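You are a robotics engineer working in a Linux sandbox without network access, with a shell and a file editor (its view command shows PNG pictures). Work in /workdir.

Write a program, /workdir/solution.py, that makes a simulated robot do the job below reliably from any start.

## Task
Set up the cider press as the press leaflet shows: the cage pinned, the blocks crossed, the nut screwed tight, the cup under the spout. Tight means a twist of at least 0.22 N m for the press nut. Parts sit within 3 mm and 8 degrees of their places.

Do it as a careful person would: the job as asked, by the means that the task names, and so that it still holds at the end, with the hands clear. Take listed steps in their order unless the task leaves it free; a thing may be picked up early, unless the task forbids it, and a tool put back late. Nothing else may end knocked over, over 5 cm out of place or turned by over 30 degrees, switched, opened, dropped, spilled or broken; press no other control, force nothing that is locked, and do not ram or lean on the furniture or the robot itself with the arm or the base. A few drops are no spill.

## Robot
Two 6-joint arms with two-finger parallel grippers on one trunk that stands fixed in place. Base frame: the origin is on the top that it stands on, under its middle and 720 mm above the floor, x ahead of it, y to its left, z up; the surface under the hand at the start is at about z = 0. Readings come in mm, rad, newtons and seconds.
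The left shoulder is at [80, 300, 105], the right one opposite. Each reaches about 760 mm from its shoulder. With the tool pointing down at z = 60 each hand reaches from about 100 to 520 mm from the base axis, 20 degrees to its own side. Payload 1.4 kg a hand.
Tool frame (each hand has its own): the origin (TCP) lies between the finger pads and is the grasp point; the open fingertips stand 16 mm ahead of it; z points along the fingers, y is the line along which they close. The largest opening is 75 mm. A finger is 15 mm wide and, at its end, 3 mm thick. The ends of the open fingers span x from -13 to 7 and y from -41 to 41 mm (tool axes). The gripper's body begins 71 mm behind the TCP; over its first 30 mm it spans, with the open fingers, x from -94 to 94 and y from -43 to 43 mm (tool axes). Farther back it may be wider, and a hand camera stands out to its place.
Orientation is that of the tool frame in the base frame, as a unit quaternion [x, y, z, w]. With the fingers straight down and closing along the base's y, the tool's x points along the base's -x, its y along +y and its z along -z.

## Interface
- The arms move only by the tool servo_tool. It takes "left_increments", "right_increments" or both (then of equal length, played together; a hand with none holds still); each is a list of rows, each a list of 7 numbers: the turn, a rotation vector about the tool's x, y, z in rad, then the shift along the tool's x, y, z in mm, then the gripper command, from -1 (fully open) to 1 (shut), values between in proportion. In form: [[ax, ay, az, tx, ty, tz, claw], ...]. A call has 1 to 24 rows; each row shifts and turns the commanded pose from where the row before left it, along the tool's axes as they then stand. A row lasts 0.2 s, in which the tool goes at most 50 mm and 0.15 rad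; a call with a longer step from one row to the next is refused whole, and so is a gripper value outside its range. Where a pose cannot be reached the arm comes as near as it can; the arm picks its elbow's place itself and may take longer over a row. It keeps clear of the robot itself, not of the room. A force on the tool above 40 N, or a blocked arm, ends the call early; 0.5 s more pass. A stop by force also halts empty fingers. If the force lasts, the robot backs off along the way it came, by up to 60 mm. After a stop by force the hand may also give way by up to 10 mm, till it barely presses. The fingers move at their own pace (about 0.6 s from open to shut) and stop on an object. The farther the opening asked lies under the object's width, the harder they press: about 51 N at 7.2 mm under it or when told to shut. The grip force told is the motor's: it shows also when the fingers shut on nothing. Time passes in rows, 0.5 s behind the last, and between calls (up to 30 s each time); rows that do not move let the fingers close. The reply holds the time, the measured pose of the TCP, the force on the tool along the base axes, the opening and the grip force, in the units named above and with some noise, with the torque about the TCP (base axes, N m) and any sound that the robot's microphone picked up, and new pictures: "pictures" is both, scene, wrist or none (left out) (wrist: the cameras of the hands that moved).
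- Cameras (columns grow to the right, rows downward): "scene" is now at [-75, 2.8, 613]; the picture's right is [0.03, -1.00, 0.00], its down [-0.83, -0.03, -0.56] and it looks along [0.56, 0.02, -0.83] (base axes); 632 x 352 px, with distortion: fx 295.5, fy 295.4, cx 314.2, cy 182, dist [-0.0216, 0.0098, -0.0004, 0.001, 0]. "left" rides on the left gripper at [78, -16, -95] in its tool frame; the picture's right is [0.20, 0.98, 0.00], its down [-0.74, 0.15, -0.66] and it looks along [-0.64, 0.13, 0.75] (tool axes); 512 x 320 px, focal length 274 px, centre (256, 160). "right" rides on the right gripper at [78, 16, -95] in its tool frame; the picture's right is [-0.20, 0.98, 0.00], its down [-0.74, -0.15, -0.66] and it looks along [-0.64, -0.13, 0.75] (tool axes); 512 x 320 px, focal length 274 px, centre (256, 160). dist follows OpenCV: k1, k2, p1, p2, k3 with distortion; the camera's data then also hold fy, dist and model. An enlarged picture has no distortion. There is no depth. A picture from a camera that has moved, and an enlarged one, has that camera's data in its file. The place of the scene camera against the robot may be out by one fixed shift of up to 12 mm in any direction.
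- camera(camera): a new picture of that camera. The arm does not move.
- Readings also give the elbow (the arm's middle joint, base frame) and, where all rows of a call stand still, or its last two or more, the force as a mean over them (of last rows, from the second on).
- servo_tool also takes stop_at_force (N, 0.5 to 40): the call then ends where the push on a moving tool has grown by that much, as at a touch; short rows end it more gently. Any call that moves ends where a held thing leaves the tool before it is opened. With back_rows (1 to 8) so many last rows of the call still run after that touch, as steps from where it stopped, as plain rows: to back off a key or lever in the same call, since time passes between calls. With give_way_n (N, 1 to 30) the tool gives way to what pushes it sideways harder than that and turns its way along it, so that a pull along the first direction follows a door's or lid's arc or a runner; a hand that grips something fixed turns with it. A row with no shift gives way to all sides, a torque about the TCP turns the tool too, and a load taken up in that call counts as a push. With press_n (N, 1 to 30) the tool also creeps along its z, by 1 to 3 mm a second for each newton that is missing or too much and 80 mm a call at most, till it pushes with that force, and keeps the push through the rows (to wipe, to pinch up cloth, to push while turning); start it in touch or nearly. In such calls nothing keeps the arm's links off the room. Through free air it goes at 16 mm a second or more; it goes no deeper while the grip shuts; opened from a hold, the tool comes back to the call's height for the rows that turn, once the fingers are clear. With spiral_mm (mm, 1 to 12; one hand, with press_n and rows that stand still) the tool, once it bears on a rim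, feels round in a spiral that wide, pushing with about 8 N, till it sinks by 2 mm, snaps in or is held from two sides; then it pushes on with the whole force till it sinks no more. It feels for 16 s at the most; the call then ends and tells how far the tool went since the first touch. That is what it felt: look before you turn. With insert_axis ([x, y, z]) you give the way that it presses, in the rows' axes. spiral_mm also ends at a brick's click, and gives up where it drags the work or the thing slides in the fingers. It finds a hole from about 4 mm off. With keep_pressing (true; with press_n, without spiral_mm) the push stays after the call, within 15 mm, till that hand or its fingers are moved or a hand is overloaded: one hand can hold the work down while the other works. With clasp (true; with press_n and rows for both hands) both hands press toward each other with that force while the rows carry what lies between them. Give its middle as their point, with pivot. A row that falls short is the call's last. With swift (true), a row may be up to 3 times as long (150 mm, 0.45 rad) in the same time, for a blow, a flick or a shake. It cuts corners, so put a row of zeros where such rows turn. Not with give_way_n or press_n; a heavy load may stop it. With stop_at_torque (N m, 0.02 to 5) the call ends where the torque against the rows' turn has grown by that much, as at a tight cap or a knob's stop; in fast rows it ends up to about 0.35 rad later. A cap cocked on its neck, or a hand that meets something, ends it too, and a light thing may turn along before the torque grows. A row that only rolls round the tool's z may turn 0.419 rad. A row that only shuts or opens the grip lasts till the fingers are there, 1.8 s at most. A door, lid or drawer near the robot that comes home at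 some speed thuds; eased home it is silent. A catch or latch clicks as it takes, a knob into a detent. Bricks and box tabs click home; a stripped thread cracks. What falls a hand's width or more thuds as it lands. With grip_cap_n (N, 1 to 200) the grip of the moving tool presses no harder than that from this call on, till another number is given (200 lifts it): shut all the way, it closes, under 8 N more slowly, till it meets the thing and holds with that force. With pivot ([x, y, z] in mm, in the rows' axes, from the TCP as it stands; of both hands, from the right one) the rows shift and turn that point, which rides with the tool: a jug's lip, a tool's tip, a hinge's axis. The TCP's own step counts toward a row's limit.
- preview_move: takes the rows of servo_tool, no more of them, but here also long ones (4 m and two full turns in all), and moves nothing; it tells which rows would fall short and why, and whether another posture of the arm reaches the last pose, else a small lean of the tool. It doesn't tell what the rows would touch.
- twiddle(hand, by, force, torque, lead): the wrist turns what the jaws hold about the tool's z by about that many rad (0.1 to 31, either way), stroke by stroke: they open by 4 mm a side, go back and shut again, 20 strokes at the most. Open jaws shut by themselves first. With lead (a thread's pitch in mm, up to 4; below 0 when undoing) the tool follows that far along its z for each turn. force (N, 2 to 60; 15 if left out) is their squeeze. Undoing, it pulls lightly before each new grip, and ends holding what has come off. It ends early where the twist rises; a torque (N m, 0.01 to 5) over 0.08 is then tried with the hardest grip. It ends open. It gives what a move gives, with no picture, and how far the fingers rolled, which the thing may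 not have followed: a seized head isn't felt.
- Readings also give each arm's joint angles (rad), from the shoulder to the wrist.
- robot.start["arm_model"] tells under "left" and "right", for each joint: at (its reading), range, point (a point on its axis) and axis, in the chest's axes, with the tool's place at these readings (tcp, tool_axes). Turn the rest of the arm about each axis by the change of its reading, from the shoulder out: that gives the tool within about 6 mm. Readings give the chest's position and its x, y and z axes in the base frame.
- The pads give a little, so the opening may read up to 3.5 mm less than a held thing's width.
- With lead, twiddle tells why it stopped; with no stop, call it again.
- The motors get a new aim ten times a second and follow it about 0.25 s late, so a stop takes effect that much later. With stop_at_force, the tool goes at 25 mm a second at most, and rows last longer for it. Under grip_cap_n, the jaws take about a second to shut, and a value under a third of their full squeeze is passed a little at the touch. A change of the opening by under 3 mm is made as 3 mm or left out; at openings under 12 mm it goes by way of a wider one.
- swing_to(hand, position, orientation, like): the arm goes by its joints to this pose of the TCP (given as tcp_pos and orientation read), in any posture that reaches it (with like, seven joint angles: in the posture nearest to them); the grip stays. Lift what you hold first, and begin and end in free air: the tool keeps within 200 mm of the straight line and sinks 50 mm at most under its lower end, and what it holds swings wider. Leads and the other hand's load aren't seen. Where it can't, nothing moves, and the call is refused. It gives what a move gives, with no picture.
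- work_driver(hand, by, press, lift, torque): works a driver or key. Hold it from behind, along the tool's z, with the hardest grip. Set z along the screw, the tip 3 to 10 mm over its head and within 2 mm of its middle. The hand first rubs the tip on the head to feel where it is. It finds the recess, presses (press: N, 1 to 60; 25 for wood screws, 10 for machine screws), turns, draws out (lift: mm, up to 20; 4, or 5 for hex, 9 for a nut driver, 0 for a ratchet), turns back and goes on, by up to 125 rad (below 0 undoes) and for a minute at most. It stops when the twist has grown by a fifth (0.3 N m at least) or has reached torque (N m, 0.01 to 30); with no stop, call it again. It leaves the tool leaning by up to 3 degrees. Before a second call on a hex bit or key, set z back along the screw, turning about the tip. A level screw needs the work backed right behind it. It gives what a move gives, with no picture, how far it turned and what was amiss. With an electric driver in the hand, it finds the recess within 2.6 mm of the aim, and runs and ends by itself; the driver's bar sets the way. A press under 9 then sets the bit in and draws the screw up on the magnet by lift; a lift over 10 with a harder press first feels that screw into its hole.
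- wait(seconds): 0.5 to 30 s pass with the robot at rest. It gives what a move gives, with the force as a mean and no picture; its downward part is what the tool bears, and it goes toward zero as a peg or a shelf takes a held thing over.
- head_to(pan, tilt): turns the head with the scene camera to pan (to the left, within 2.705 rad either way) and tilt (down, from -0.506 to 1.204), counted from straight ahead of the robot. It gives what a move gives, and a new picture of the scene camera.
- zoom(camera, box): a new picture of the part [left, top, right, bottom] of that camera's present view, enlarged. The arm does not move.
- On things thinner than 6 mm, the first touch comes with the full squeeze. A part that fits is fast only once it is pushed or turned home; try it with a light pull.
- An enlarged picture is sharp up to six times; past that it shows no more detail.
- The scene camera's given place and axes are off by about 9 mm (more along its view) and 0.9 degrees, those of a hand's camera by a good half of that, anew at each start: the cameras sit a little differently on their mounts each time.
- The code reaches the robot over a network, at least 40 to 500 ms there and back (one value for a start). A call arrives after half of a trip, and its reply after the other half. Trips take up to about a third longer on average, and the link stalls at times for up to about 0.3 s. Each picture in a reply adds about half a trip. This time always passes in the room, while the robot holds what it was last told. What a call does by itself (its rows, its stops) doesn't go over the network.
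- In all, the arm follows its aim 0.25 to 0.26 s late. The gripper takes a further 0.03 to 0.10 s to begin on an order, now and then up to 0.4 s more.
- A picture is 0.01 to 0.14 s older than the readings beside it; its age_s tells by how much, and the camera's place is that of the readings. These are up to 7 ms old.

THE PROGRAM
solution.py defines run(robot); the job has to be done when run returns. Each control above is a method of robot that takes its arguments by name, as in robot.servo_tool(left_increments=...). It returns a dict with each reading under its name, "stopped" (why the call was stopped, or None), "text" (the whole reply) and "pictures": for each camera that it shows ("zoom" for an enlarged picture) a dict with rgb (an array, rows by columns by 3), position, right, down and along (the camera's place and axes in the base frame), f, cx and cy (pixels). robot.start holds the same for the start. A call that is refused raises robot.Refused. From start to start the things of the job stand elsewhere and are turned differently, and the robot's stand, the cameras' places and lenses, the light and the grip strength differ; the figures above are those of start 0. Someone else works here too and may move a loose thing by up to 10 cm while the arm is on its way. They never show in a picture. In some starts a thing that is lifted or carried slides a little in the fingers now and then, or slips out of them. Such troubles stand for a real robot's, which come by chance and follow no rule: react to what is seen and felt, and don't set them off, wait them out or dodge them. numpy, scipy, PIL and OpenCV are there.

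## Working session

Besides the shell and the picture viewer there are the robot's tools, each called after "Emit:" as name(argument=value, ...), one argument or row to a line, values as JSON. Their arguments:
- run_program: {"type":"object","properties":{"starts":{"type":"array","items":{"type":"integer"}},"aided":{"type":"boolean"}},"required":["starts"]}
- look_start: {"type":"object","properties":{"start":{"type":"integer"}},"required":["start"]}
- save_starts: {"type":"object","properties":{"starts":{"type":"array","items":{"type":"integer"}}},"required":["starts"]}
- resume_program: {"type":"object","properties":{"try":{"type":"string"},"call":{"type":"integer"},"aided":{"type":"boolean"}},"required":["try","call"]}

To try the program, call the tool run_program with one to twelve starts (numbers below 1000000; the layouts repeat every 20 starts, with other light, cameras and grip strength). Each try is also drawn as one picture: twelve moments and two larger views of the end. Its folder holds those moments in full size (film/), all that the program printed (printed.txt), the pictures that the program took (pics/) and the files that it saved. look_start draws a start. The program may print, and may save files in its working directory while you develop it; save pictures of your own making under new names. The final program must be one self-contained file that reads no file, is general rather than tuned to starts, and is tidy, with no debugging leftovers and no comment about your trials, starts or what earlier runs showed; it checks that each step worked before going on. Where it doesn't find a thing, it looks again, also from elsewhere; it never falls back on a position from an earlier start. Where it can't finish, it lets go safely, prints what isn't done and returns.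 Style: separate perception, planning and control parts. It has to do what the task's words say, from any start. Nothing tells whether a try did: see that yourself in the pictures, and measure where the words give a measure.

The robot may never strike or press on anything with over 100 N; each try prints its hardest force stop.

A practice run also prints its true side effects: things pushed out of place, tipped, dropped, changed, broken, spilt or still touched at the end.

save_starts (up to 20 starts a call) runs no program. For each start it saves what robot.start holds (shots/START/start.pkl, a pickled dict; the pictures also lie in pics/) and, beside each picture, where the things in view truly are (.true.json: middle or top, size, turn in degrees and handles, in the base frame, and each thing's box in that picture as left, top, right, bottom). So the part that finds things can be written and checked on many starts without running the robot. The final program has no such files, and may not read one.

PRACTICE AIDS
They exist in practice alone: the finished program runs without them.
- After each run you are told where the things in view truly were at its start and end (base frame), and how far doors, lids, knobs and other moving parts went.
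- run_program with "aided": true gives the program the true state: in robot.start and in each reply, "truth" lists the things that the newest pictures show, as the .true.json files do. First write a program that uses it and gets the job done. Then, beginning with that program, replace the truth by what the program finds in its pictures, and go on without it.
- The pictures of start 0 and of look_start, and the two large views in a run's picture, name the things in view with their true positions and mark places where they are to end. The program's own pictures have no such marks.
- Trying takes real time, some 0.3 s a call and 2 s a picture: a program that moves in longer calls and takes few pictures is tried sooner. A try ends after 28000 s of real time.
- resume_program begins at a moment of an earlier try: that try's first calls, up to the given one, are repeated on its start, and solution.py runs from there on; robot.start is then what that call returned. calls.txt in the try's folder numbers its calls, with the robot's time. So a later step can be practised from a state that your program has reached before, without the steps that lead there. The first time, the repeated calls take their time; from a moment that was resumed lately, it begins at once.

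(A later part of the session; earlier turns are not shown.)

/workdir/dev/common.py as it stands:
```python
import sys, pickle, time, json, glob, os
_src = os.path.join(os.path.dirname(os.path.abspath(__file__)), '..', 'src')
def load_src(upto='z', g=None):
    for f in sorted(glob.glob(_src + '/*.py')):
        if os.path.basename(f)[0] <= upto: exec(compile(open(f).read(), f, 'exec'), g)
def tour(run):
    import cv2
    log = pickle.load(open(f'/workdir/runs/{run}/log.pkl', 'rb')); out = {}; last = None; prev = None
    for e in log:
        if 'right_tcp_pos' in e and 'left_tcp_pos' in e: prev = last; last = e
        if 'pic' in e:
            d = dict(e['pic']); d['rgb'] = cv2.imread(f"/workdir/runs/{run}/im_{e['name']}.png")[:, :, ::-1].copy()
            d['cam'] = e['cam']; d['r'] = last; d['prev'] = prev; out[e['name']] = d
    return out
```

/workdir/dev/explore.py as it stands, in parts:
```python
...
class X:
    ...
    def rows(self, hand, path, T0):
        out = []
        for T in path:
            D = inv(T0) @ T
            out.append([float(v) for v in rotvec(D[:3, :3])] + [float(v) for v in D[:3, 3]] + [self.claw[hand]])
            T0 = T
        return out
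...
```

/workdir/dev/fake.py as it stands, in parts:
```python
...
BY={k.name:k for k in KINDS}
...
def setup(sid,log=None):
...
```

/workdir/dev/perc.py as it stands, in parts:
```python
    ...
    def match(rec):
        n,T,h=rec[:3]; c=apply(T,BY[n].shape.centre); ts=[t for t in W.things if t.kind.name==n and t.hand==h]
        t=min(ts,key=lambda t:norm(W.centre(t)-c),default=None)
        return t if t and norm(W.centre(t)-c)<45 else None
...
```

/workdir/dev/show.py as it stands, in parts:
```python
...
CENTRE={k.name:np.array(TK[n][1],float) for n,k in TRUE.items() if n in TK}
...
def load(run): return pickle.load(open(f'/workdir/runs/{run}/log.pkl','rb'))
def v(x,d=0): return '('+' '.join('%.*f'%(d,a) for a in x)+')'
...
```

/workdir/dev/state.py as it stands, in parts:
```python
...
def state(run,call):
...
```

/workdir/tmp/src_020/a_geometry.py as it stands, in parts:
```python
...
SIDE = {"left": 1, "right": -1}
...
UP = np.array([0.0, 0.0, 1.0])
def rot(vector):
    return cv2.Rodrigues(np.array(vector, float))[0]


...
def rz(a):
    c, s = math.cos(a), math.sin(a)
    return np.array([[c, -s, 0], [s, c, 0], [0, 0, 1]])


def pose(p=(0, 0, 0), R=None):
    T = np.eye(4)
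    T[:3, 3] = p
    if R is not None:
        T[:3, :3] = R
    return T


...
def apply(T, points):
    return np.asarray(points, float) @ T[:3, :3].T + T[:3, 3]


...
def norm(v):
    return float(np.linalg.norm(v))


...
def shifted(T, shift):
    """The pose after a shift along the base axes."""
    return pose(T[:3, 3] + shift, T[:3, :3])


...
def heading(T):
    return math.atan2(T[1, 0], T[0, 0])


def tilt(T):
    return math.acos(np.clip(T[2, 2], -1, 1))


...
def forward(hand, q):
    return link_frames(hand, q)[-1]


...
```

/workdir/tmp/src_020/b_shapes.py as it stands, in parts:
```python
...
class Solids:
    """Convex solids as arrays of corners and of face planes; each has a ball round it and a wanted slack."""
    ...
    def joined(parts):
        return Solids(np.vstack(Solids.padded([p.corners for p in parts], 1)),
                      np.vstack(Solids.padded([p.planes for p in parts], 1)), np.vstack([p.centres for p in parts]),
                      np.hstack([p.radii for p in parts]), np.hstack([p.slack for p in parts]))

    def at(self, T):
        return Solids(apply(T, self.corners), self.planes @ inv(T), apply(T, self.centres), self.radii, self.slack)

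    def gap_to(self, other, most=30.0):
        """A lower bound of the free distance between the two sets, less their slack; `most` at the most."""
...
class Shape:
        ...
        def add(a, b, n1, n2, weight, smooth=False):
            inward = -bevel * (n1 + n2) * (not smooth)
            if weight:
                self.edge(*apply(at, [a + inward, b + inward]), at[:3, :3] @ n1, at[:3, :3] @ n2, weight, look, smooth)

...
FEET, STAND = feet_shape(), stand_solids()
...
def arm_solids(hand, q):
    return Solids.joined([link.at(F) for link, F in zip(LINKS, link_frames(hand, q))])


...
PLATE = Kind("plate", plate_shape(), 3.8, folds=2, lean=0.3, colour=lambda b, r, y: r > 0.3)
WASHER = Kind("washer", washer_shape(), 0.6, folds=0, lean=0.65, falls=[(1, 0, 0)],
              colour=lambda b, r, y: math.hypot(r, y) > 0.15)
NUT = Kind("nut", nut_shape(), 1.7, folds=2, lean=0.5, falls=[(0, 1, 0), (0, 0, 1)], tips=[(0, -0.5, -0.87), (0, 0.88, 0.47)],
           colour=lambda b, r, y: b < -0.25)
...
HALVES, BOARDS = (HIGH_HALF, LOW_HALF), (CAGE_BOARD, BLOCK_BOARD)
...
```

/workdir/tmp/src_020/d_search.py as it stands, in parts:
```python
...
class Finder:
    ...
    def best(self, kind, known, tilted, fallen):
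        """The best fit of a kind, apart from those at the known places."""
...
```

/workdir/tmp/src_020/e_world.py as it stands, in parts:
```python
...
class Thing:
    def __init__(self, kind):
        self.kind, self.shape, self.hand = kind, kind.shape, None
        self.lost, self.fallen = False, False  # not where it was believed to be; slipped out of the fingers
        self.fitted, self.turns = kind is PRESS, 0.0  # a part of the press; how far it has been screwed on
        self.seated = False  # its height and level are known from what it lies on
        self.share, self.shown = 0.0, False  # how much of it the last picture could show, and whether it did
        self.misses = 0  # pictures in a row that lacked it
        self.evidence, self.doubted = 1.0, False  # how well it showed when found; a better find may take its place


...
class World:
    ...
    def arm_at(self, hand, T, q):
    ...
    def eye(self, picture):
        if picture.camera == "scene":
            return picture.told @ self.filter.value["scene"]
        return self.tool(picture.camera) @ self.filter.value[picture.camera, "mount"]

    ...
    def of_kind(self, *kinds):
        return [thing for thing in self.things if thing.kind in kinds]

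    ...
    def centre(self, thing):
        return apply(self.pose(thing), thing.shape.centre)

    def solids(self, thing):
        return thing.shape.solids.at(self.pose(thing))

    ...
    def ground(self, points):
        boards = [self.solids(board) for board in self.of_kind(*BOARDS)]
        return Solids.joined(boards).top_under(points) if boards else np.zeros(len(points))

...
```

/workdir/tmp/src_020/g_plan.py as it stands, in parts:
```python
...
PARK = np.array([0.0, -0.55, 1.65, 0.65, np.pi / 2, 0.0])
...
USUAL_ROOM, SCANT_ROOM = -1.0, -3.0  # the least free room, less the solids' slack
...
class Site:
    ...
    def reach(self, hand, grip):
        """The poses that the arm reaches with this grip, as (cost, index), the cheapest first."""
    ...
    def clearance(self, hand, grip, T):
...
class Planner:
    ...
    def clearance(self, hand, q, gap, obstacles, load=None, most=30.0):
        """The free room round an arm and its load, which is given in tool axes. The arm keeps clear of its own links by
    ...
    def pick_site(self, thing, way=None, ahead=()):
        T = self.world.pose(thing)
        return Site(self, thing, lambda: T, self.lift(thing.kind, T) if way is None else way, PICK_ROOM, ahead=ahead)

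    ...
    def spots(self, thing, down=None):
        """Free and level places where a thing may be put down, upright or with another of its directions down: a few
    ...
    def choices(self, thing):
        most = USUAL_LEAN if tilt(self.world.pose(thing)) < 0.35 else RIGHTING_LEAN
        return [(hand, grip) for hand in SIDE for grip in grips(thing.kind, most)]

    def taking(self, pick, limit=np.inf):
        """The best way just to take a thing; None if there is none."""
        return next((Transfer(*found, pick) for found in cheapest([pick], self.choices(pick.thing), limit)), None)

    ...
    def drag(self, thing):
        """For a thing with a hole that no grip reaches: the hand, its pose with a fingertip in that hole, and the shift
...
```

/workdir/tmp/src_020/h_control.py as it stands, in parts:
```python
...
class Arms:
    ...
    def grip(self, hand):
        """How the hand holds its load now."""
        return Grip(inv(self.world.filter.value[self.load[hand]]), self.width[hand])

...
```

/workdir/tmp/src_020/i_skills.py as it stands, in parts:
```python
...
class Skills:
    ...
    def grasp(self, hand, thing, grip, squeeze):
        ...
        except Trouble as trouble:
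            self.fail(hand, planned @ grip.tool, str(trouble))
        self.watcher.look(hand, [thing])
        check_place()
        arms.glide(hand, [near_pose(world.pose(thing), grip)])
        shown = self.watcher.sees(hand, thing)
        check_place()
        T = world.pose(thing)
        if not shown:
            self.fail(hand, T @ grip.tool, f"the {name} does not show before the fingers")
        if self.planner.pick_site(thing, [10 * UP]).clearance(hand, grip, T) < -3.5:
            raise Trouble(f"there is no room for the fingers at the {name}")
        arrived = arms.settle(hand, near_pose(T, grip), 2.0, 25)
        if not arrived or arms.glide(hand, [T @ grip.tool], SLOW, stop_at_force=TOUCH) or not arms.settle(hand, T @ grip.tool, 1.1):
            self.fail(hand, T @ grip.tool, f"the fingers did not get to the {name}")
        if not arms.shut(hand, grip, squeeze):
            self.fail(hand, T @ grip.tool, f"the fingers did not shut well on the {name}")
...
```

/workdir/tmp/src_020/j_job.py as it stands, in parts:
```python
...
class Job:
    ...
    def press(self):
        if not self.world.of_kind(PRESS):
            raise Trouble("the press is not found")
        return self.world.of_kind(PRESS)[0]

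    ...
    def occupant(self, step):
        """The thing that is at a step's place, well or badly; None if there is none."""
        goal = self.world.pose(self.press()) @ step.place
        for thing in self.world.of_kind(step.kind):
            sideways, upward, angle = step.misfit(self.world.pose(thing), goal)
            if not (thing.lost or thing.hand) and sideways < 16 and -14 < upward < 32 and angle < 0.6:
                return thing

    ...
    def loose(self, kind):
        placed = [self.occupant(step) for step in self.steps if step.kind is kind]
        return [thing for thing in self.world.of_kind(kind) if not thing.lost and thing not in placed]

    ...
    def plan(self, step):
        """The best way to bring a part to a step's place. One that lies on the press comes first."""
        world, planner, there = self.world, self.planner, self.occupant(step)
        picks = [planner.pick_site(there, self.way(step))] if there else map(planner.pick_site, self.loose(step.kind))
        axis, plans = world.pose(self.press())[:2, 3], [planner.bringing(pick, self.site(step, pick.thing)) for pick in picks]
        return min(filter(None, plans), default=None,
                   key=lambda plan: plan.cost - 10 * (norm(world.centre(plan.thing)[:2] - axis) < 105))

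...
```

```bash
cd /workdir/dev && export OMP_NUM_THREADS=1 && cat > why.py <<'EOF'
"""why.py RUN CALL KIND: why a loose thing has no plan"""
import sys; exec(open('/workdir/dev/state.py').read())
import collections
R,J,LOG,EV=state(sys.argv[1],int(sys.argv[2])); W,P=J.world,J.planner; kind=BY[sys.argv[3]]
step=[s for s in J.steps if s.kind is kind and not J.occupant(s)][0]
for t in J.loose(kind):
    T=W.pose(t); print(W.centre(t),'yaw %.0f tilt %.0f'%(np.degrees(heading(T)),np.degrees(tilt(T))))
    for least in (USUAL_ROOM,SCANT_ROOM):
        P.least_room=least; pick=P.pick_site(t); place=J.site(step,t)
        for name,site in (('pick',pick),('place',place)):
            for hand in SIDE:
                ch=[g for h,g in P.choices(t) if h==hand]; re=[(site.reach(hand,g),g) for g in ch if site.reach(hand,g)]
                cl=[max(site.clearance(hand,g,site.poses[i]) for c,i in r) for r,g in re]
                print(' ',least,name,hand,'grips',len(ch),'reach',len(re),'best clearance %.1f'%max(cl,default=-99),'ok',sum(c>least for c in cl))
        p=J.plan(step); print('  plan',p and (p.cost,p.spot is not None),'spots',len(list(P.spots(t))))
EOF
python3 why.py 020_start85 521 block; python3 why.py 020_start92 404 block; grep -n "^5\b\|^12\b" -A1 ../tmp/layouts.txt | cut -c1-600 | head
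```

```text
[ 406.08 -585.16    9.49] yaw 7 tilt 2
  -1.0 pick left grips 442 reach 0 best clearance -99.0 ok 0
  -1.0 pick right grips 442 reach 262 best clearance -4.1 ok 0
  -1.0 place left grips 442 reach 84 best clearance 4.2 ok 36
  -1.0 place right grips 442 reach 266 best clearance 4.2 ok 86
  plan None spots 36
  -3.0 pick left grips 442 reach 0 best clearance -99.0 ok 0
  -3.0 pick right grips 442 reach 262 best clearance -4.1 ok 0
  -3.0 place left grips 442 reach 84 best clearance 4.2 ok 47
  -3.0 place right grips 442 reach 266 best clearance 4.2 ok 109
  plan None spots 36
[ 162.32 -274.02   10.79] yaw 18 tilt 1
  -1.0 pick left grips 442 reach 0 best clearance -99.0 ok 0
  -1.0 pick right grips 442 reach 394 best clearance -20.9 ok 0
  -1.0 place left grips 442 reach 82 best clearance 4.2 ok 36
  -1.0 place right grips 442 reach 178 best clearance 4.2 ok 39
  plan None spots 36
  -3.0 pick left grips 442 reach 0 best clearance -99.0 ok 0
  -3.0 pick right grips 442 reach 394 best clearance -20.9 ok 0
  -3.0 place left grips 442 reach 82 best clearance 4.2 ok 46
  -3.0 place right grips 442 reach 178 best clearance 4.2 ok 56
  plan None spots 36
```

```bash
cd /workdir/dev && export OMP_NUM_THREADS=1 && cat > moved.py <<'EOF'
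"""moved.py RUNS: things that jumped while no hand was near"""
from show import *
for run in sys.argv[1:]:
    LOG,EV=load(run); last={}; out=[]; takes=[(e['call'],e['label']) for e in EV if e['tag'] in('>take','>drag')]
    bad=[e['call'] for e in EV if e['tag'] in('!take','!drag') and ('where it was' in e['label'] or 'not show' in e['label'])]
    for c in bad:
        c0,lab=[t for t in takes if t[0]<=c][-1]; kind=[k for k in NAME if lab.startswith(k)][0]
        def seen(rng):
            for i in rng:
                ts=[t for t in LOG[i][2].get('truth',[]) if t['name']==NAME[kind]]
                if LOG[i][0]=='zoom' and len(LOG[i][2]['truth'])>=12 and ts: return ts
            return []
        a,b=seen(range(c0,0,-1)),seen(range(c+1,len(LOG)))
        gone=[t for t in a if all(norm(np.subtract(t['centre'],u['centre']))>6 for u in b) and t['centre'][2]<70]; new=[t for t in b if all(norm(np.subtract(t['centre'],u['centre']))>6 for u in a) and t['centre'][2]<70]
        if gone and new:
            g=min(gone,key=lambda t:norm(np.subtract(t['centre'],new[0]['centre']))); out.append('%s %s>%s d%.0f yaw%+.0f'%(kind[:5],v(g['centre']),v(new[0]['centre']),norm(np.subtract(g['centre'],new[0]['centre'])),(new[0]['yaw']-g['yaw']+180)%360-180))
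    if out: print(run[:3]+run[9:],' | '.join(out))
EOF
python3 moved.py $(ls ../runs | grep -E '^0(1[0-5]|20)_') 2>&1 | cut -c1-200; ls ../runs | grep -cE '^0(1[0-5]|20)_'; head -c 900 ../tmp/layouts.txt
```

```text
01028 washe (180 272 14)>(129 297 5) d58 yaw-7
01138 nut (471 -456 23)>(450 -397 23) d63 yaw+1
01242 high- (367 253 53)>(373 339 53) d86 yaw-1
01344 nut (454 -471 23)>(441 -394 23) d78 yaw+2
01351 high- (365 307 53)>(362 361 53) d54 yaw-2
01355 lid (384 -480 26)>(329 -474 26) d55 yaw-1
01356 block (338 -294 21)>(307 -340 21) d55 yaw+0
01357 block (275 -335 21)>(226 -356 21) d53 yaw-6
01359 lid (262 -489 26)>(234 -477 26) d30 yaw-1
01447 lid (297 -462 26)>(384 -444 26) d89 yaw-1
01449 high- (303 46 43)>(257 21 43) d52 yaw+0
01450 high- (365 257 53)>(377 321 53) d65 yaw+0
01458 nut (471 -456 23)>(393 -439 23) d80 yaw-1
01463 lid (378 -476 26)>(390 -447 26) d31 yaw-3
0154 high- (360 254 53)>(368 341 53) d87 yaw+0
01556 block (338 -294 21)>(278 -353 21) d84 yaw+0
01563 block (227 -334 21)>(296 -358 21) d73 yaw-3
01567 high- (364 254 53)>(356 321 53) d67 yaw+0
02085 block (397 -321 21)>(393 -412 21) d91 yaw+0
02092 block (209 -330 20)>(163 -273 11) d74 yaw-2
02094 nut (456 -470 23)>(408 -383 23) d99 yaw+5
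60
-- 0
   cage board [281.0, 328.0, 22.0] [300.0, 250.0, 44.0] -89.0 0 [0.0, 44.0] 
   half-moon lid [153.0, -481.0, 26.0] [125.0, 61.0, 31.0] 26.0 0 [10.0, 41.0] 
   half-moon lid [327.0, -427.0, 26.0] [125.0, 61.0, 31.0] -88.0 0 [10.0, 41.0] 
   high-eyed cage half [301.0, 314.0, 53.0] [84.0, 190.0, 85.0] -89.0 0 [10.0, 95.0] 
   locking pin [188.0, 216.0, 45.0] [17.0, 17.0, 70.0] -89.0 0 [10.0, 80.0] 
   locking pin [243.0, 217.0, 45.0] [17.0, 17.0, 70.0] -89.0 0 [10.0, 80.0] 
   low-eyed cage half [358.0, 504.0, 49.0] [84.0, 190.0, 85.0] -34.0 7 [-5.0, 104.0] 
   press leaflet [545.0, -390.0, 133.0] [420.0, 193.0, 265.0] -90.0 0 [0.0, 265.0] 
   press nut [482.0, -119.0, 13.0] [80.0, 32.0, 26.0] -110.0 0 [0.0, 26.0] 
   pressing block [223.0, -289.0, 21.0] [88.0, 22.0, 22.0] -88.0 0 [10.0, 32.0] 
   pressing block [275.0, -288.0, 21.0] [88.0, 22.0, 22.0] -88.0 0 [10.0, 32.0] 
   pressi
```

```bash
cd /workdir/dev && export OMP_NUM_THREADS=1 OPENBLAS_NUM_THREADS=1 && cat > moves.py <<'EOF'
"""moves.py SEED N: loose things shifted by 3..10 cm at their step; which of them have no grip. Saves the cases."""
import sys; exec(open('/workdir/dev/fake.py').read().split("if __name__")[0])
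def table_ok(p): return (abs(p[:,1])<612).all() and (p[:,0]<648).all() and (p[:,0]+abs(p[:,1])*0.9<1010).all()
def settle(W,t,T):
    """rests it on board or table: level where it can, else on three points"""
    sk=t.shape.skin; best=None
    for a,lean in [(0,0)]+[(a,l) for l in (0.06,0.12,0.2) for a in np.arange(8)*np.pi/4]:
        X=pose(apply(T,t.shape.centre),rot(lean*rz(a)[0])@rz(heading(T)))@pose(-t.shape.centre); p=apply(X,sk)
        X=shifted(X,-UP*(p[:,2]-W.ground(p)).min()); z=apply(X,t.shape.centre)[2]
        if best is None or z<best[0]-0.2: best=(z,X)
    return best[1]
def case(sid,k,shift,which):
    R,J=setup(sid); W=J.world
    for h in SIDE: R.T[h]=forward(h,PARK); W.arm_at(h,R.T[h],PARK)
    W.filter.cov*=1e-4; press=W.pose(J.press()); step=J.steps[k]
    ts=W.of_kind(step.kind); t=ts[which%len(ts)]
    for s in J.steps[:k]:
        o=[x for x in J.loose(s.kind) if x is not t][0]; W.filter.value[o]=press@s.place; o.fitted=True
    T=settle(W,t,shifted(W.pose(t),[*shift,0])); p=apply(T,t.shape.skin)
    others=Solids.joined([STAND]+[W.solids(o) for o in W.things if o is not t and o.kind not in BOARDS]+[arm_solids(h,PARK) for h in SIDE])
    if not table_ok(p) or t.shape.solids.at(shifted(T,UP)).gap_to(others,5)<1 or W.ground(p).max()>18 : return None
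    W.filter.value[t]=T
    return R,J,t,step
if __name__=='__main__':
    rng=np.random.default_rng(int(sys.argv[1])); bad=[]; n={}
    for _ in range(int(sys.argv[2])):
        sid,k,which=rng.integers(20),rng.choice([0,1,4,5,6,7,8,9,10,11,12,13]),rng.integers(4); a,d=rng.uniform(0,6.3),rng.uniform(30,100); shift=d*np.array([np.cos(a),np.sin(a)])
        c=case(sid,k,shift,which)
        if not c: continue
        R,J,t,step=c; P=J.planner; name=t.kind.name; n.setdefault(name,[0,0,0])[0]+=1
        if P.taking(P.pick_site(t)): continue
        n[name][1]+=1; P.least_room=SCANT_ROOM
        if P.taking(P.pick_site(t)): bad.append((sid,k,shift,which,'scant')); continue
        n[name][2]+=1; bad.append((sid,k,shift,which,'none'))
    pickle.dump(bad,open(f'/workdir/tmp/moves{sys.argv[1]}.pkl','wb')); print(n)
EOF
(time python3 moves.py 1 900) 2>&1 | grep -v "^$\|user\|sys" & python3 moves.py 2 900; wait
```

```text
Traceback (most recent call last):
  File "/workdir/dev/moves.py", line 28, in <module>
    c=case(sid,k,shift,which)
  File "/workdir/dev/moves.py", line 18, in case
    o=[x for x in J.loose(s.kind) if x is not t][0]; W.filter.value[o]=press@s.place; o.fitted=True
      ~~~~~~~~~~~~~~~~~~~~~~~~~~~~~~~~~~~~~~~~~~^^^
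IndexError: list index out of range
real	0m1.832sTraceback (most recent call last):
  File "/workdir/dev/moves.py", line 28, in <module>
    c=case(sid,k,shift,which)
  File "/workdir/dev/moves.py", line 18, in case
    o=[x for x in J.loose(s.kind) if x is not t][0]; W.filter.value[o]=press@s.place; o.fitted=True
      ~~~~~~~~~~~~~~~~~~~~~~~~~~~~~~~~~~~~~~~~~~^^^
IndexError: list index out of range
```

```bash
cd /workdir/dev && export OMP_NUM_THREADS=1 OPENBLAS_NUM_THREADS=1 && python3 - <<'EOF'
s=open('moves.py').read()
s=s.replace("o=[x for x in J.loose(s.kind) if x is not t][0];","o=([x for x in J.loose(s.kind) if x is not t] or [W.add(s.kind,np.eye(4))])[0];").replace("ts=W.of_kind(step.kind); t=","ts=W.of_kind(step.kind)\n    if not ts: return None\n    t=")
open('moves.py','w').write(s)
import pickle,collections
for i in range(20):
    c=collections.Counter(n for n,T in pickle.load(open(f'/workdir/tmp/L{i}.pkl','rb')))
    if sum(c.values())!=18: print(i,dict(c))
EOF
(time python3 moves.py 1 900) 2>&1 | grep -v "^$\|user\|sys" & python3 moves.py 2 900; wait
```

```text
5 {'low-eyed half': 1, 'high-eyed half': 1, 'pin': 2, 'lid': 2, 'block': 3, 'plate': 1, 'washer': 1, 'cup': 1, 'nut': 1, 'cage board': 1, 'block board': 1, 'press': 1, 'leaflet': 1}
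7 {'press': 1, 'leaflet': 1, 'high-eyed half': 1, 'low-eyed half': 1, 'plate': 1, 'nut': 1, 'block': 3, 'lid': 2, 'washer': 1, 'cup': 1, 'pin': 2, 'cage board': 1, 'block board': 1}
13 {'press': 1, 'leaflet': 1, 'high-eyed half': 1, 'plate': 1, 'nut': 1, 'block': 4, 'lid': 2, 'pin': 2, 'cup': 1, 'washer': 1, 'cage board': 1, 'block board': 1}
15 {'low-eyed half': 1, 'high-eyed half': 1, 'pin': 2, 'lid': 1, 'block': 4, 'plate': 1, 'washer': 1, 'cup': 1, 'nut': 1, 'cage board': 1, 'block board': 1, 'press': 1, 'leaflet': 1}
{'lid': [78, 0, 0], 'block': [185, 10, 9], 'low-eyed half': [58, 0, 0], 'nut': [58, 3, 3], 'high-eyed half': [60, 0, 0], 'washer': [73, 3, 1], 'cup': [87, 0, 0], 'plate': [37, 5, 4]}
{'nut': [43, 3, 3], 'lid': [85, 0, 0], 'high-eyed half': [66, 0, 0], 'block': [193, 9, 7], 'cup': [77, 0, 0], 'plate': [50, 11, 10], 'washer': [85, 2, 2], 'low-eyed half': [53, 0, 0]}
real	2m5.273s
```

```bash
cd /workdir/dev && export OMP_NUM_THREADS=1 OPENBLAS_NUM_THREADS=1 && cat > moves2.py <<'EOF'
import sys; exec(open('/workdir/dev/moves.py').read().split("if __name__")[0])
bad=[b for k in (1,2) for b in pickle.load(open(f'/workdir/tmp/moves{k}.pkl','rb'))]; rows=[]
for sid,k,shift,which,how in bad:
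    R,J,t,step=case(sid,k,shift,which); P,W=J.planner,J.world; P.least_room=SCANT_ROOM
    d=P.drag(t) if t.kind in (PLATE,WASHER,NUT) and how=='none' else None
    rows.append((t.kind.name,'%d(%d,%d,%d)y%d%s%s'%(sid,*W.centre(t),np.degrees(heading(W.pose(t)))%180,' scant'*(how=='scant'),' drag'*bool(d))))
for n in sorted({r[0] for r in rows}): print(n,' | '.join(r[1] for r in rows if r[0]==n))
EOF
python3 moves2.py; python3 - <<'EOF'
import re,collections
d=collections.defaultdict(list)
for l in open('/workdir/tmp/layouts.txt'):
    m=re.match(r'\s+(.*?) \[(.*?)\] \[(.*?)\] (\S+)',l)
    if m: c=[float(x) for x in m[2].split(',')]; d[m[1]].append('%d,%d'%(c[0],c[1]))
for k in ('pressing block','thrust plate','thrust washer','press nut','tasting cup'):
    pts=d[k]
    if 'block' in k: pts=[p for p in pts if not (215<int(p.split(',')[0])<400 and -370<int(p.split(',')[1])<-280)]
    print(k,' '.join(pts))
EOF
```

```text
pressing block 409,-103 176,-449 463,-170 441,-415 203,-379 201,-326 127,-427 209,-304 168,-397 199,-331 191,-282 293,-271 345,-271 397,-271 209,-330 201,-342 170,-455 451,-172 170,-382 257,-259 187,-388 168,-435
thrust plate 396,-284 447,-343 569,-169 462,-167 450,-336 466,-321 478,-78 543,-104 444,-346 466,-321 547,-133 526,-91 506,-151 527,-152 570,-149 543,-165 456,-242 448,-329 466,-321 538,-144
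thrust washer 133,113 161,85 254,371 259,-6 517,144 179,271 495,89 270,-10 180,272 518,26 546,29 176,125 229,313 443,126 224,314 203,332 137,121 441,18 586,23 287,393
press nut 482,-119 549,-174 465,-460 170,-445 454,-471 491,-164 461,-443 471,-456 449,-480 471,-456 471,-456 471,-406 451,-485 451,-466 456,-470 462,-471 447,-443 457,-464 471,-456 434,-511
tasting cup 504,74 430,134 530,14 513,109 494,-8 554,108 131,170 451,7 154,112 489,-129 430,397 467,66 181,159 521,212 529,73 458,116 530,232 162,129 465,-96 512,199Traceback (most recent call last):
  File "/workdir/dev/moves2.py", line 1, in <module>
    import sys; exec(open('/workdir/dev/moves.py').read().split("if __name__")[0])
                ~~~~^^^^^^^^^^^^^^^^^^^^^^^^^^^^^^^^^^^^^^^^^^^^^^^^^^^^^^^^^^^^^^
  File "<string>", line 2
    import sys; exec(open('/workdir/dev/fake.py').read().split("
                                                               ^
SyntaxError: unterminated string literal (detected at line 2)
```

```bash
cd /workdir/dev && export OMP_NUM_THREADS=1 OPENBLAS_NUM_THREADS=1 && sed -i 's/.split("if __name__")\[0\])/.rsplit("if __name__",1)[0])/' moves2.py && python3 moves2.py
```

```text
block 15(417,-221,11)y177 scant | 16(481,-324,25)y83 | 0(123,-301,11)y91 | 5(257,-268,19)y173 | 14(303,-318,21)y90 | 18(372,-325,21)y90 | 15(444,-257,11)y177 | 16(306,-276,21)y83 scant | 12(151,-300,11)y18 | 18(428,-317,21)y90 | 5(259,-268,19)y173 | 5(242,-261,18)y173 | 5(153,-257,11)y173 | 17(188,-323,11)y92 scant | 16(227,-247,20)y40 | 15(476,-208,11)y177 | 16(117,-298,11)y86 | 0(161,-267,21)y91 | 19(227,-276,18)y14
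nut 0(566,-98,12)y69 drag | 1(620,-152,12)y91 drag | 1(570,-118,12)y91 drag | 0(567,-117,12)y69 drag | 19(479,-458,21)y81 drag | 1(611,-97,12)y91 drag
plate 12(460,-192,6)y152 drag | 7(526,-186,6)y10 drag | 8(468,-374,17)y90 | 15(578,-124,6)y103 drag | 12(446,-168,6)y152 drag | 4(467,-374,17)y89 | 12(530,-179,6)y152 drag | 14(592,-125,6)y65 drag | 6(430,-78,6)y91 scant | 3(542,-187,6)y0 | 11(482,-55,6)y42 drag | 11(489,-6,6)y42 drag | 1(472,-324,21)y94 | 3(470,-198,6)y0 drag | 11(535,-119,6)y42 scant | 8(464,-372,17)y90
washer 8(138,313,5)y172 drag | 5(137,315,5)y107 drag | 15(148,323,5)y59 scant | 14(138,341,5)y0 scant | 15(142,275,5)y59 drag
```

```bash
cd /workdir/dev && export OMP_NUM_THREADS=1 OPENBLAS_NUM_THREADS=1 && python3 - <<'EOF'
from show import *
LOG,EV=load('020_start99'); last=None
for i in range(555,len(LOG)):
    n,kw,r=LOG[i]
    for t in r.get('truth',[]):
        if t['name']=='press nut':
            k=(tuple(t['centre']),t['yaw'],t['tilt'])
            if k!=last: print(i,k,t.get('size'))
            last=k
            if n=='camera': print('  cam',i,kw['camera'],t['box'],end='')
prev=None
for e in EV:
    if e['tag']=='op' and e['call']>556:
        ns=[(v(apply(x[1],CENTRE['nut'])),round(np.degrees(tilt(x[1])))) for x in e['after'] if x[0]=='nut']
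        if bool(ns)!=bool(prev): print('\n',e['call'],e['op'],ns,end='')
        prev=ns
EOF
sed -n '/^class Kind/,$p' ../src/b_shapes.py | cut -c1-175; sed -n '/^def nut_shape/,/^def /p;/^def leaflet_shape/,/^def /p' ../src/b_shapes.py | cut -c1-170
```

```text
555 ((433.0, -510.0, 45.0), -99.0, 1) [80.0, 32.0, 26.0]
class Kind:
    """A sort of thing.

    weight: in N, where it bends the arm; folds: how often it looks the same in a full turn (0: it is round);
    lean: how far it may tilt on a board's edge;
    falls: its directions that may point down after a fall; tips: those with which it tips upright when it is let go,
    or else onto its side; mark: the edges that tell it from a look-alike;
    colour: a test on its brightness, redness and yellowness against its surroundings;
    cell and contrast: how coarsely it is searched for.
    """

    def __init__(self, name, shape, weight=0.0, folds=1, count=1, lean=0.0, falls=(), tips=(), mark=None, colour=None,
                 cell=3.0, contrast=0.05):
        self.name, self.shape, self.weight, self.folds, self.count = name, shape, weight, folds, count
        self.lean, self.falls, self.tips, self.mark, self.colour = lean, falls, tips, mark, colour
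        self.cell, self.contrast = cell, contrast


def half_kind(name, eye):
    return Kind(name, half_shape(*eye), 1.8, lean=0.3, falls=[(0, 1, 0), (0, -1, -0.1), (0, 0, 1)],
                tips=[(0, -0.5, -0.87), (0, 0.42, -0.9), (0, 0.94, 0.34)], mark=eyes_shape(Shape(), *eye))


PRESS = Kind("press", press_shape(), mark=spout_shape(Shape()))
LEAFLET = Kind("leaflet", leaflet_shape(), colour=lambda b, r, y: b - r - y > 0.3, cell=6.0, contrast=0.25)
LOW_HALF, HIGH_HALF = half_kind("low-eyed half", LOW_EYE), half_kind("high-eyed half", HIGH_EYE)
PIN = Kind("pin", pin_shape(), folds=0, count=2, falls=[(1, 0, -0.1)], colour=lambda b, r, y: math.hypot(r, y) > 0.15)
LID = Kind("lid", lid_shape(), count=2, lean=0.2, falls=[(0, -0.6, 0.8)], tips=[(0, -0.75, -0.66)])
BLOCK = Kind("block", block_shape(), folds=2, count=4, lean=0.26, falls=[(1, 0, 0)], colour=lambda b, r, y: abs(r) > 0.08)
PLATE = Kind("plate", plate_shape(), 3.8, folds=2, lean=0.3, colour=lambda b, r, y: r > 0.3)
WASHER = Kind("washer", washer_shape(), 0.6, folds=0, lean=0.65, falls=[(1, 0, 0)],
              colour=lambda b, r, y: math.hypot(r, y) > 0.15)
NUT = Kind("nut", nut_shape(), 1.7, folds=2, lean=0.5, falls=[(0, 1, 0), (0, 0, 1)], tips=[(0, -0.5, -0.87), (0, 0.88, 0.47)],
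           colour=lambda b, r, y: b < -0.25)
CUP = Kind("cup", cup_shape(), folds=0, lean=0.45, falls=[(1, 0, -0.05), (0, 0, 1)], tips=[(0.55, 0, -0.84), (0.97, 0, 0.24)])
CAGE_BOARD = Kind("cage board", cage_board_shape())
BLOCK_BOARD = Kind("block board", block_board_shape())
HALVES, BOARDS = (HIGH_HALF, LOW_HALF), (CAGE_BOARD, BLOCK_BOARD)
PARTS = HALVES + (PLATE, NUT, CUP, BLOCK, LID, WASHER, PIN)
KINDS = (PRESS, LEAFLET) + PARTS + BOARDS
def nut_shape():
    """The wings lie along the x axis."""
    s = Shape()
    s.lathe([(0, 0.4, 0), (15.44, 0.4, 0.6), (15.44, 25.1, 1), (6, 25.1, 0.7), (6, 0, 0)], steps=24, look=DARK)
    s.cylinder(15.6, 0, 25.5)
    for a in (0, np.pi):
        s.box(15, 40, -4.8, 4.8, 11.25, 22.3, at=pose(R=rz(a)), weights=(1, 1, 1), look=DARK, bevel=0.3, skip=(3,))
    return s.finish()


def cup_shape():
def leaflet_shape():
    s = Shape()
    s.box(0, 1.5, -211, 211, 0, 302.5, at=pose([-96, 0, 3.6], ry(0.527)), weights=(1, 1, 1), solid=False)
    s.box(-94, 97.6, -211, 211, 0, 1.5, weights=(0, 0, 1))
    s.solid([[x, y, z] for x, z in ((-96, 3.6), (56, 265), (58, 263), (50, 3.6)) for y in (-211, 211)], slack=4)
    return s.finish()


def finger_shape(side):Traceback (most recent call last):
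  File "<stdin>", line 10, in <module>
KeyError: 'box'
```

```bash
cd /workdir/dev && export OMP_NUM_THREADS=1 OPENBLAS_NUM_THREADS=1 && python3 - <<'EOF'
from show import *
LOG,EV=load('020_start99'); last=None
for i in range(555,len(LOG)):
    n,kw,r=LOG[i]
    for t in r.get('truth',[]):
        if t['name']=='press nut':
            k=(tuple(t['centre']),t['yaw'],t['tilt'])
            if k!=last: print(i,k)
            last=k
            if n=='camera' and i<700: print(i,kw['camera'][0],end=', ')
prev=None
for e in EV:
    if e['tag']=='op' and e['call']>556:
        ns=[(v(apply(x[1],CENTRE['nut'])),round(np.degrees(tilt(x[1])))) for x in e['after'] if x[0]=='nut']
        if bool(ns)!=bool(prev): print('\n',e['call'],e['op'],ns,end='')
        prev=ns
print(); print([ (x[0],v(x[1][:3,3]),round(np.degrees(heading(x[1])))) for x in e.get('after',[]) or [e for e in EV if e['tag']=='op'][-1]['after'] if x[0] in('leaflet','block board')])
EOF
```

```text
555 ((433.0, -510.0, 45.0), -99.0, 1)
556 r, 557 ((487.0, -463.0, 20.0), -92.0, 41)
578 r, 581 r, 586 l, 588 l, 591 r, 594 l, 597 r, 600 r, 603 l, 606 r, 626 r, 629 r, 633 l, 635 l, 638 r, 641 l, 644 r, 647 r, 650 l, 653 r, 656 r, 676 r, 679 r, 684 l, 686 l, 689 r, 692 l, 695 r, 698 r, 
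 557 detach [('(451 -447 93)', 2)]
 560 search []
 591 search [('(438 -140 14)', 12)]
 615 survey []
 638 search [('(414 -124 17)', 92)]
 665 survey []
 689 search [('(392 -113 20)', 29)]
 714 survey []
 737 search [('(415 -122 18)', 93)]
 752 survey []
 776 search [('(413 -124 19)', 1)]
 803 survey []
 827 search [('(429 -133 14)', 0)]
 851 survey []
[('leaflet', '(596 -441 0)', 0), ('block board', '(328 -443 -0)', -9)]
```

```bash
cd /workdir && sed -n '1,/^class Shape/p' src/b_shapes.py | sed -n '8,110p' | cut -c1-150 | grep -n "def \|class \|\"\"\"" ; sed -n '/^class Shape/,/^def /p' src/b_shapes.py | sed -n '/def finish/,$p' | cut -c1-160; grep -n "def spread_over" -A8 src/*.py | cut -c1-150; grep -n "def ground" -A22 src/e_world.py | cut -c1-160;  grep -n "def rest" -A22 src/e_world.py | cut -c1-160; grep -n "^STAND\|^FEET" -B1 -A1 src/*.py | cut -c1-150; grep -n "def tool_pose" -A6 src/*.py | cut -c1-160; head -20 src/a_geometry.py
```

```text
3:def spread_over(lengths, spacing):
4:    """Evenly spaced marks on a chain of edges: the edge of each and its share of that edge."""
11:def levers(points):
12:    """How far the points reach from each axis."""
16:class Solids:
17:    """Convex solids as arrays of corners and of face planes; each has a ball round it and a wanted slack."""
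19:    def __init__(self, corners, planes, centres, radii, slack):
23:    def padded(arrays, axis):
28:    def around(clouds, slack):
36:    def joined(parts):
41:    def at(self, T):
44:    def gap_to(self, other, most=30.0):
45:        """A lower bound of the free distance between the two sets, less their slack; `most` at the most."""
55:    def hide(self, points, eye_at, margin=0.0):
56:        """Which points these solids, grown by the margin, hide from the eye."""
71:    def top_under(self, points):
72:        """The height of the highest solid under or over each point, and 0 where there is none."""
80:class Shape:
    def finish(self):
        self.rows = rows = np.array(self.rows, float).reshape(-1, 15)
        self.a, self.b, self.n1, self.n2 = (rows[:, i:i + 3] for i in (0, 3, 6, 9))
        self.weight, self.look, self.smooth = rows[:, 12], rows[:, 13].astype(int), rows[:, 14] > 0
        self.solids = Solids.around(self.clouds, self.slack)
        every = np.vstack(self.clouds)
        self.hull = every[ConvexHull(every).vertices]
        self.centre = (every.min(0) + every.max(0)) / 2
        self.radius = np.linalg.norm(every - self.centre, axis=1).max()
        self.levers = levers(every - self.centre)
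        k, share = spread_over(np.linalg.norm(self.b - self.a, axis=1), 4.0)
        self.skin = np.vstack([self.hull, self.a[k] + share[:, None] * (self.b - self.a)[k]])
        return self


class Group:
    """Several shapes, each at its pose, taken as one."""

    def __init__(self, members):
        self.a, self.b = (np.vstack([apply(T, getattr(s, end)) for s, T in members]) for end in "ab")
        self.n1, self.n2 = (np.vstack([getattr(s, n) @ T[:3, :3].T for s, T in members]) for n in ("n1", "n2"))
        self.weight, self.look, self.smooth = (np.hstack([getattr(s, name) for s, _ in members])
                                               for name in ("weight", "look", "smooth"))
        self.solids = Solids.joined([s.solids.at(T) for s, T in members])
        self.centre = self.a.mean(0)
        self.radius = np.linalg.norm(self.a - self.centre, axis=1).max()
        self.levers = levers(self.a - self.centre)


FLOOR, POMACE, SPINDLE_TOP = 50.5, 108.2, 209.0
EYE_X, LOW_EYE, HIGH_EYE, PIN_SHAFT, KNOB_Y = 86.8, (40.7, 55.3), (57.2, 72.3), 39.1, 34.0
BOARD_TOP, TIP = 10.0, 16.0
PAD = np.array([1.0, 0.0, 12.0])  # the middle of the pads' grip, in tool axes


def spout_shape(s):
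src/b_shapes.py:10:def spread_over(lengths, spacing):
src/b_shapes.py-11-    """Evenly spaced marks on a chain of edges: the edge of each and its share of that edge."""
src/b_shapes.py-12-    ends = np.cumsum(lengths)
src/b_shapes.py-13-    marks = np.arange(spacing / 2, lengths.sum() - 1e-6, spacing)
src/b_shapes.py-14-    k = np.searchsorted(ends, marks)
src/b_shapes.py-15-    return k, 1 - (ends[k] - marks) / lengths[k]
src/b_shapes.py-16-
src/b_shapes.py-17-
src/b_shapes.py-18-def levers(points):
253:    def ground(self, points):
254-        boards = [self.solids(board) for board in self.of_kind(*BOARDS)]
255-        return Solids.joined(boards).top_under(points) if boards else np.zeros(len(points))
256-
257-    def touch_down(self, thing, ground, error):
258-        """Takes in that a thing touches a ground, which is given as a function of points."""
259-        T = self.pose(thing)
260-        points = apply(T, thing.shape.skin)
261-        gaps = points[:, 2] - ground(points)
262-        lowest = (adjoint(inv(pose(points[gaps.argmin()]))) @ adjoint(T))[2:3]
263-        self.filter.update([(thing, lowest)], np.array([[error ** -2]]), np.array([-gaps.min() * error ** -2]))
264-
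265-    def seat(self, thing, press, height):
266-        """Takes in that a thing lies level at a height over the foot of the press."""
267-        T, information = inv(self.pose(press)) @ self.pose(thing), np.diag(np.array([0.3, 0.004, 0.004]) ** -2)
268-        terms = [(thing, adjoint(pose(R=T[:3, :3]))[2:5]), (press, -adjoint(pose(-T[:3, 3]))[2:5])]
269-        self.filter.update(terms, information, information @ [height - T[2, 3], T[1, 2], -T[0, 2]])
270-        thing.seated = True
271-
272-    def rest(self, thing):
273-        """Takes in that a thing rests on the table, on a board or in a pin holder."""
274-        self.touch_down(thing, lambda points: 6.0, 8.0)
275-        T = self.pose(thing)
272:    def rest(self, thing):
273-        """Takes in that a thing rests on the table, on a board or in a pin holder."""
274-        self.touch_down(thing, lambda points: 6.0, 8.0)
275-        T = self.pose(thing)
276-        points = apply(T, thing.shape.skin[thing.shape.skin[:, 2] < 5])
277-        heights = np.array([self.ground(points + [x, y, 0]) for x, y in ((0, 0), (8, 0), (-8, 0), (0, 8), (0, -8))])
278-        if thing.kind not in PARTS:
279-            height, errors = 0.0, [0.3, 0.002, 0.002]
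280-        elif thing.kind is PIN and tilt(T) < 0.3:
281-            height, errors = BOARD_TOP, [1.0, 0.02, 0.02]
282-        elif np.ptp(heights) < 2 and tilt(T) < 0.14:
283-            height, errors = heights.mean(), [4.0, 0.012, 0.012]
284-        else:
285-            return self.touch_down(thing, lambda points: self.ground(points).clip(max=17), 5.0)
286-        information = np.diag(np.array(errors) ** -2.0)
287-        self.filter.update([(thing, adjoint(pose(R=T[:3, :3]))[2:5])], information,
288-                           information @ [height - T[2, 3], T[1, 2], -T[0, 2]])
src/b_shapes.py-391-LINKS = link_solids()
src/b_shapes.py:392:FEET, STAND = feet_shape(), stand_solids()
src/b_shapes.py-393-
src/a_geometry.py:121:def tool_pose(p, yaw=0.0, lean=0.0):
src/a_geometry.py-122-    """Fingers down, leaning by `lean` toward the heading `yaw`; the camera is on the near side."""
src/a_geometry.py-123-    return pose(p, rz(yaw) @ ry(np.pi - lean))
src/a_geometry.py-124-
src/a_geometry.py-125-
src/a_geometry.py-126-def link_frames(hand, q):
src/a_geometry.py-127-    """The frames of the six joints and of the tool."""
"""Sets up the cider press as its leaflet shows.

The file has these parts: geometry, shapes, perception, planning, control and the job itself.
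Lengths are in mm and angles in rad. A pose is a 4 x 4 matrix; a twist is (shift, turn).
"""
import functools
import itertools
import math

import cv2
import numpy as np
from scipy.spatial import ConvexHull
from scipy.spatial.transform import Rotation

# ======================================================================================
# Geometry and arm kinematics
# ======================================================================================

SIDE = {"left": 1, "right": -1}
JOINT_LOW = np.array([-2.583, -1.535, 0.035, -1.535, 0.035, -2.059])
```

```bash
cd /workdir; wc -l src/*.py; ls runs | tail -15; cat build.py
```

```text
   185 src/a_geometry.py
   447 src/b_shapes.py
   254 src/c_vision.py
   190 src/d_search.py
   288 src/e_world.py
   258 src/f_watch.py
   554 src/g_plan.py
   160 src/h_control.py
   306 src/i_skills.py
   313 src/j_job.py
  2955 total
017_start67
018_start67
019_start67
020_start80
020_start81
020_start82
020_start84
020_start85
020_start86
020_start89
020_start92
020_start94
020_start97
020_start98
020_start99
"""build.py [addon.py ...]: joins src/*.py (and, for practice, add-ons) into solution.py"""
import glob, sys
text = "".join(open(f).read() for f in sorted(glob.glob("/workdir/src/*.py")))
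for f in sys.argv[1:]:
    text += "\n\n" + open(f).read()
compile(text, "solution.py", "exec")
open("/workdir/solution.py", "w").write(text)
print(len(text.splitlines()), "lines")
```

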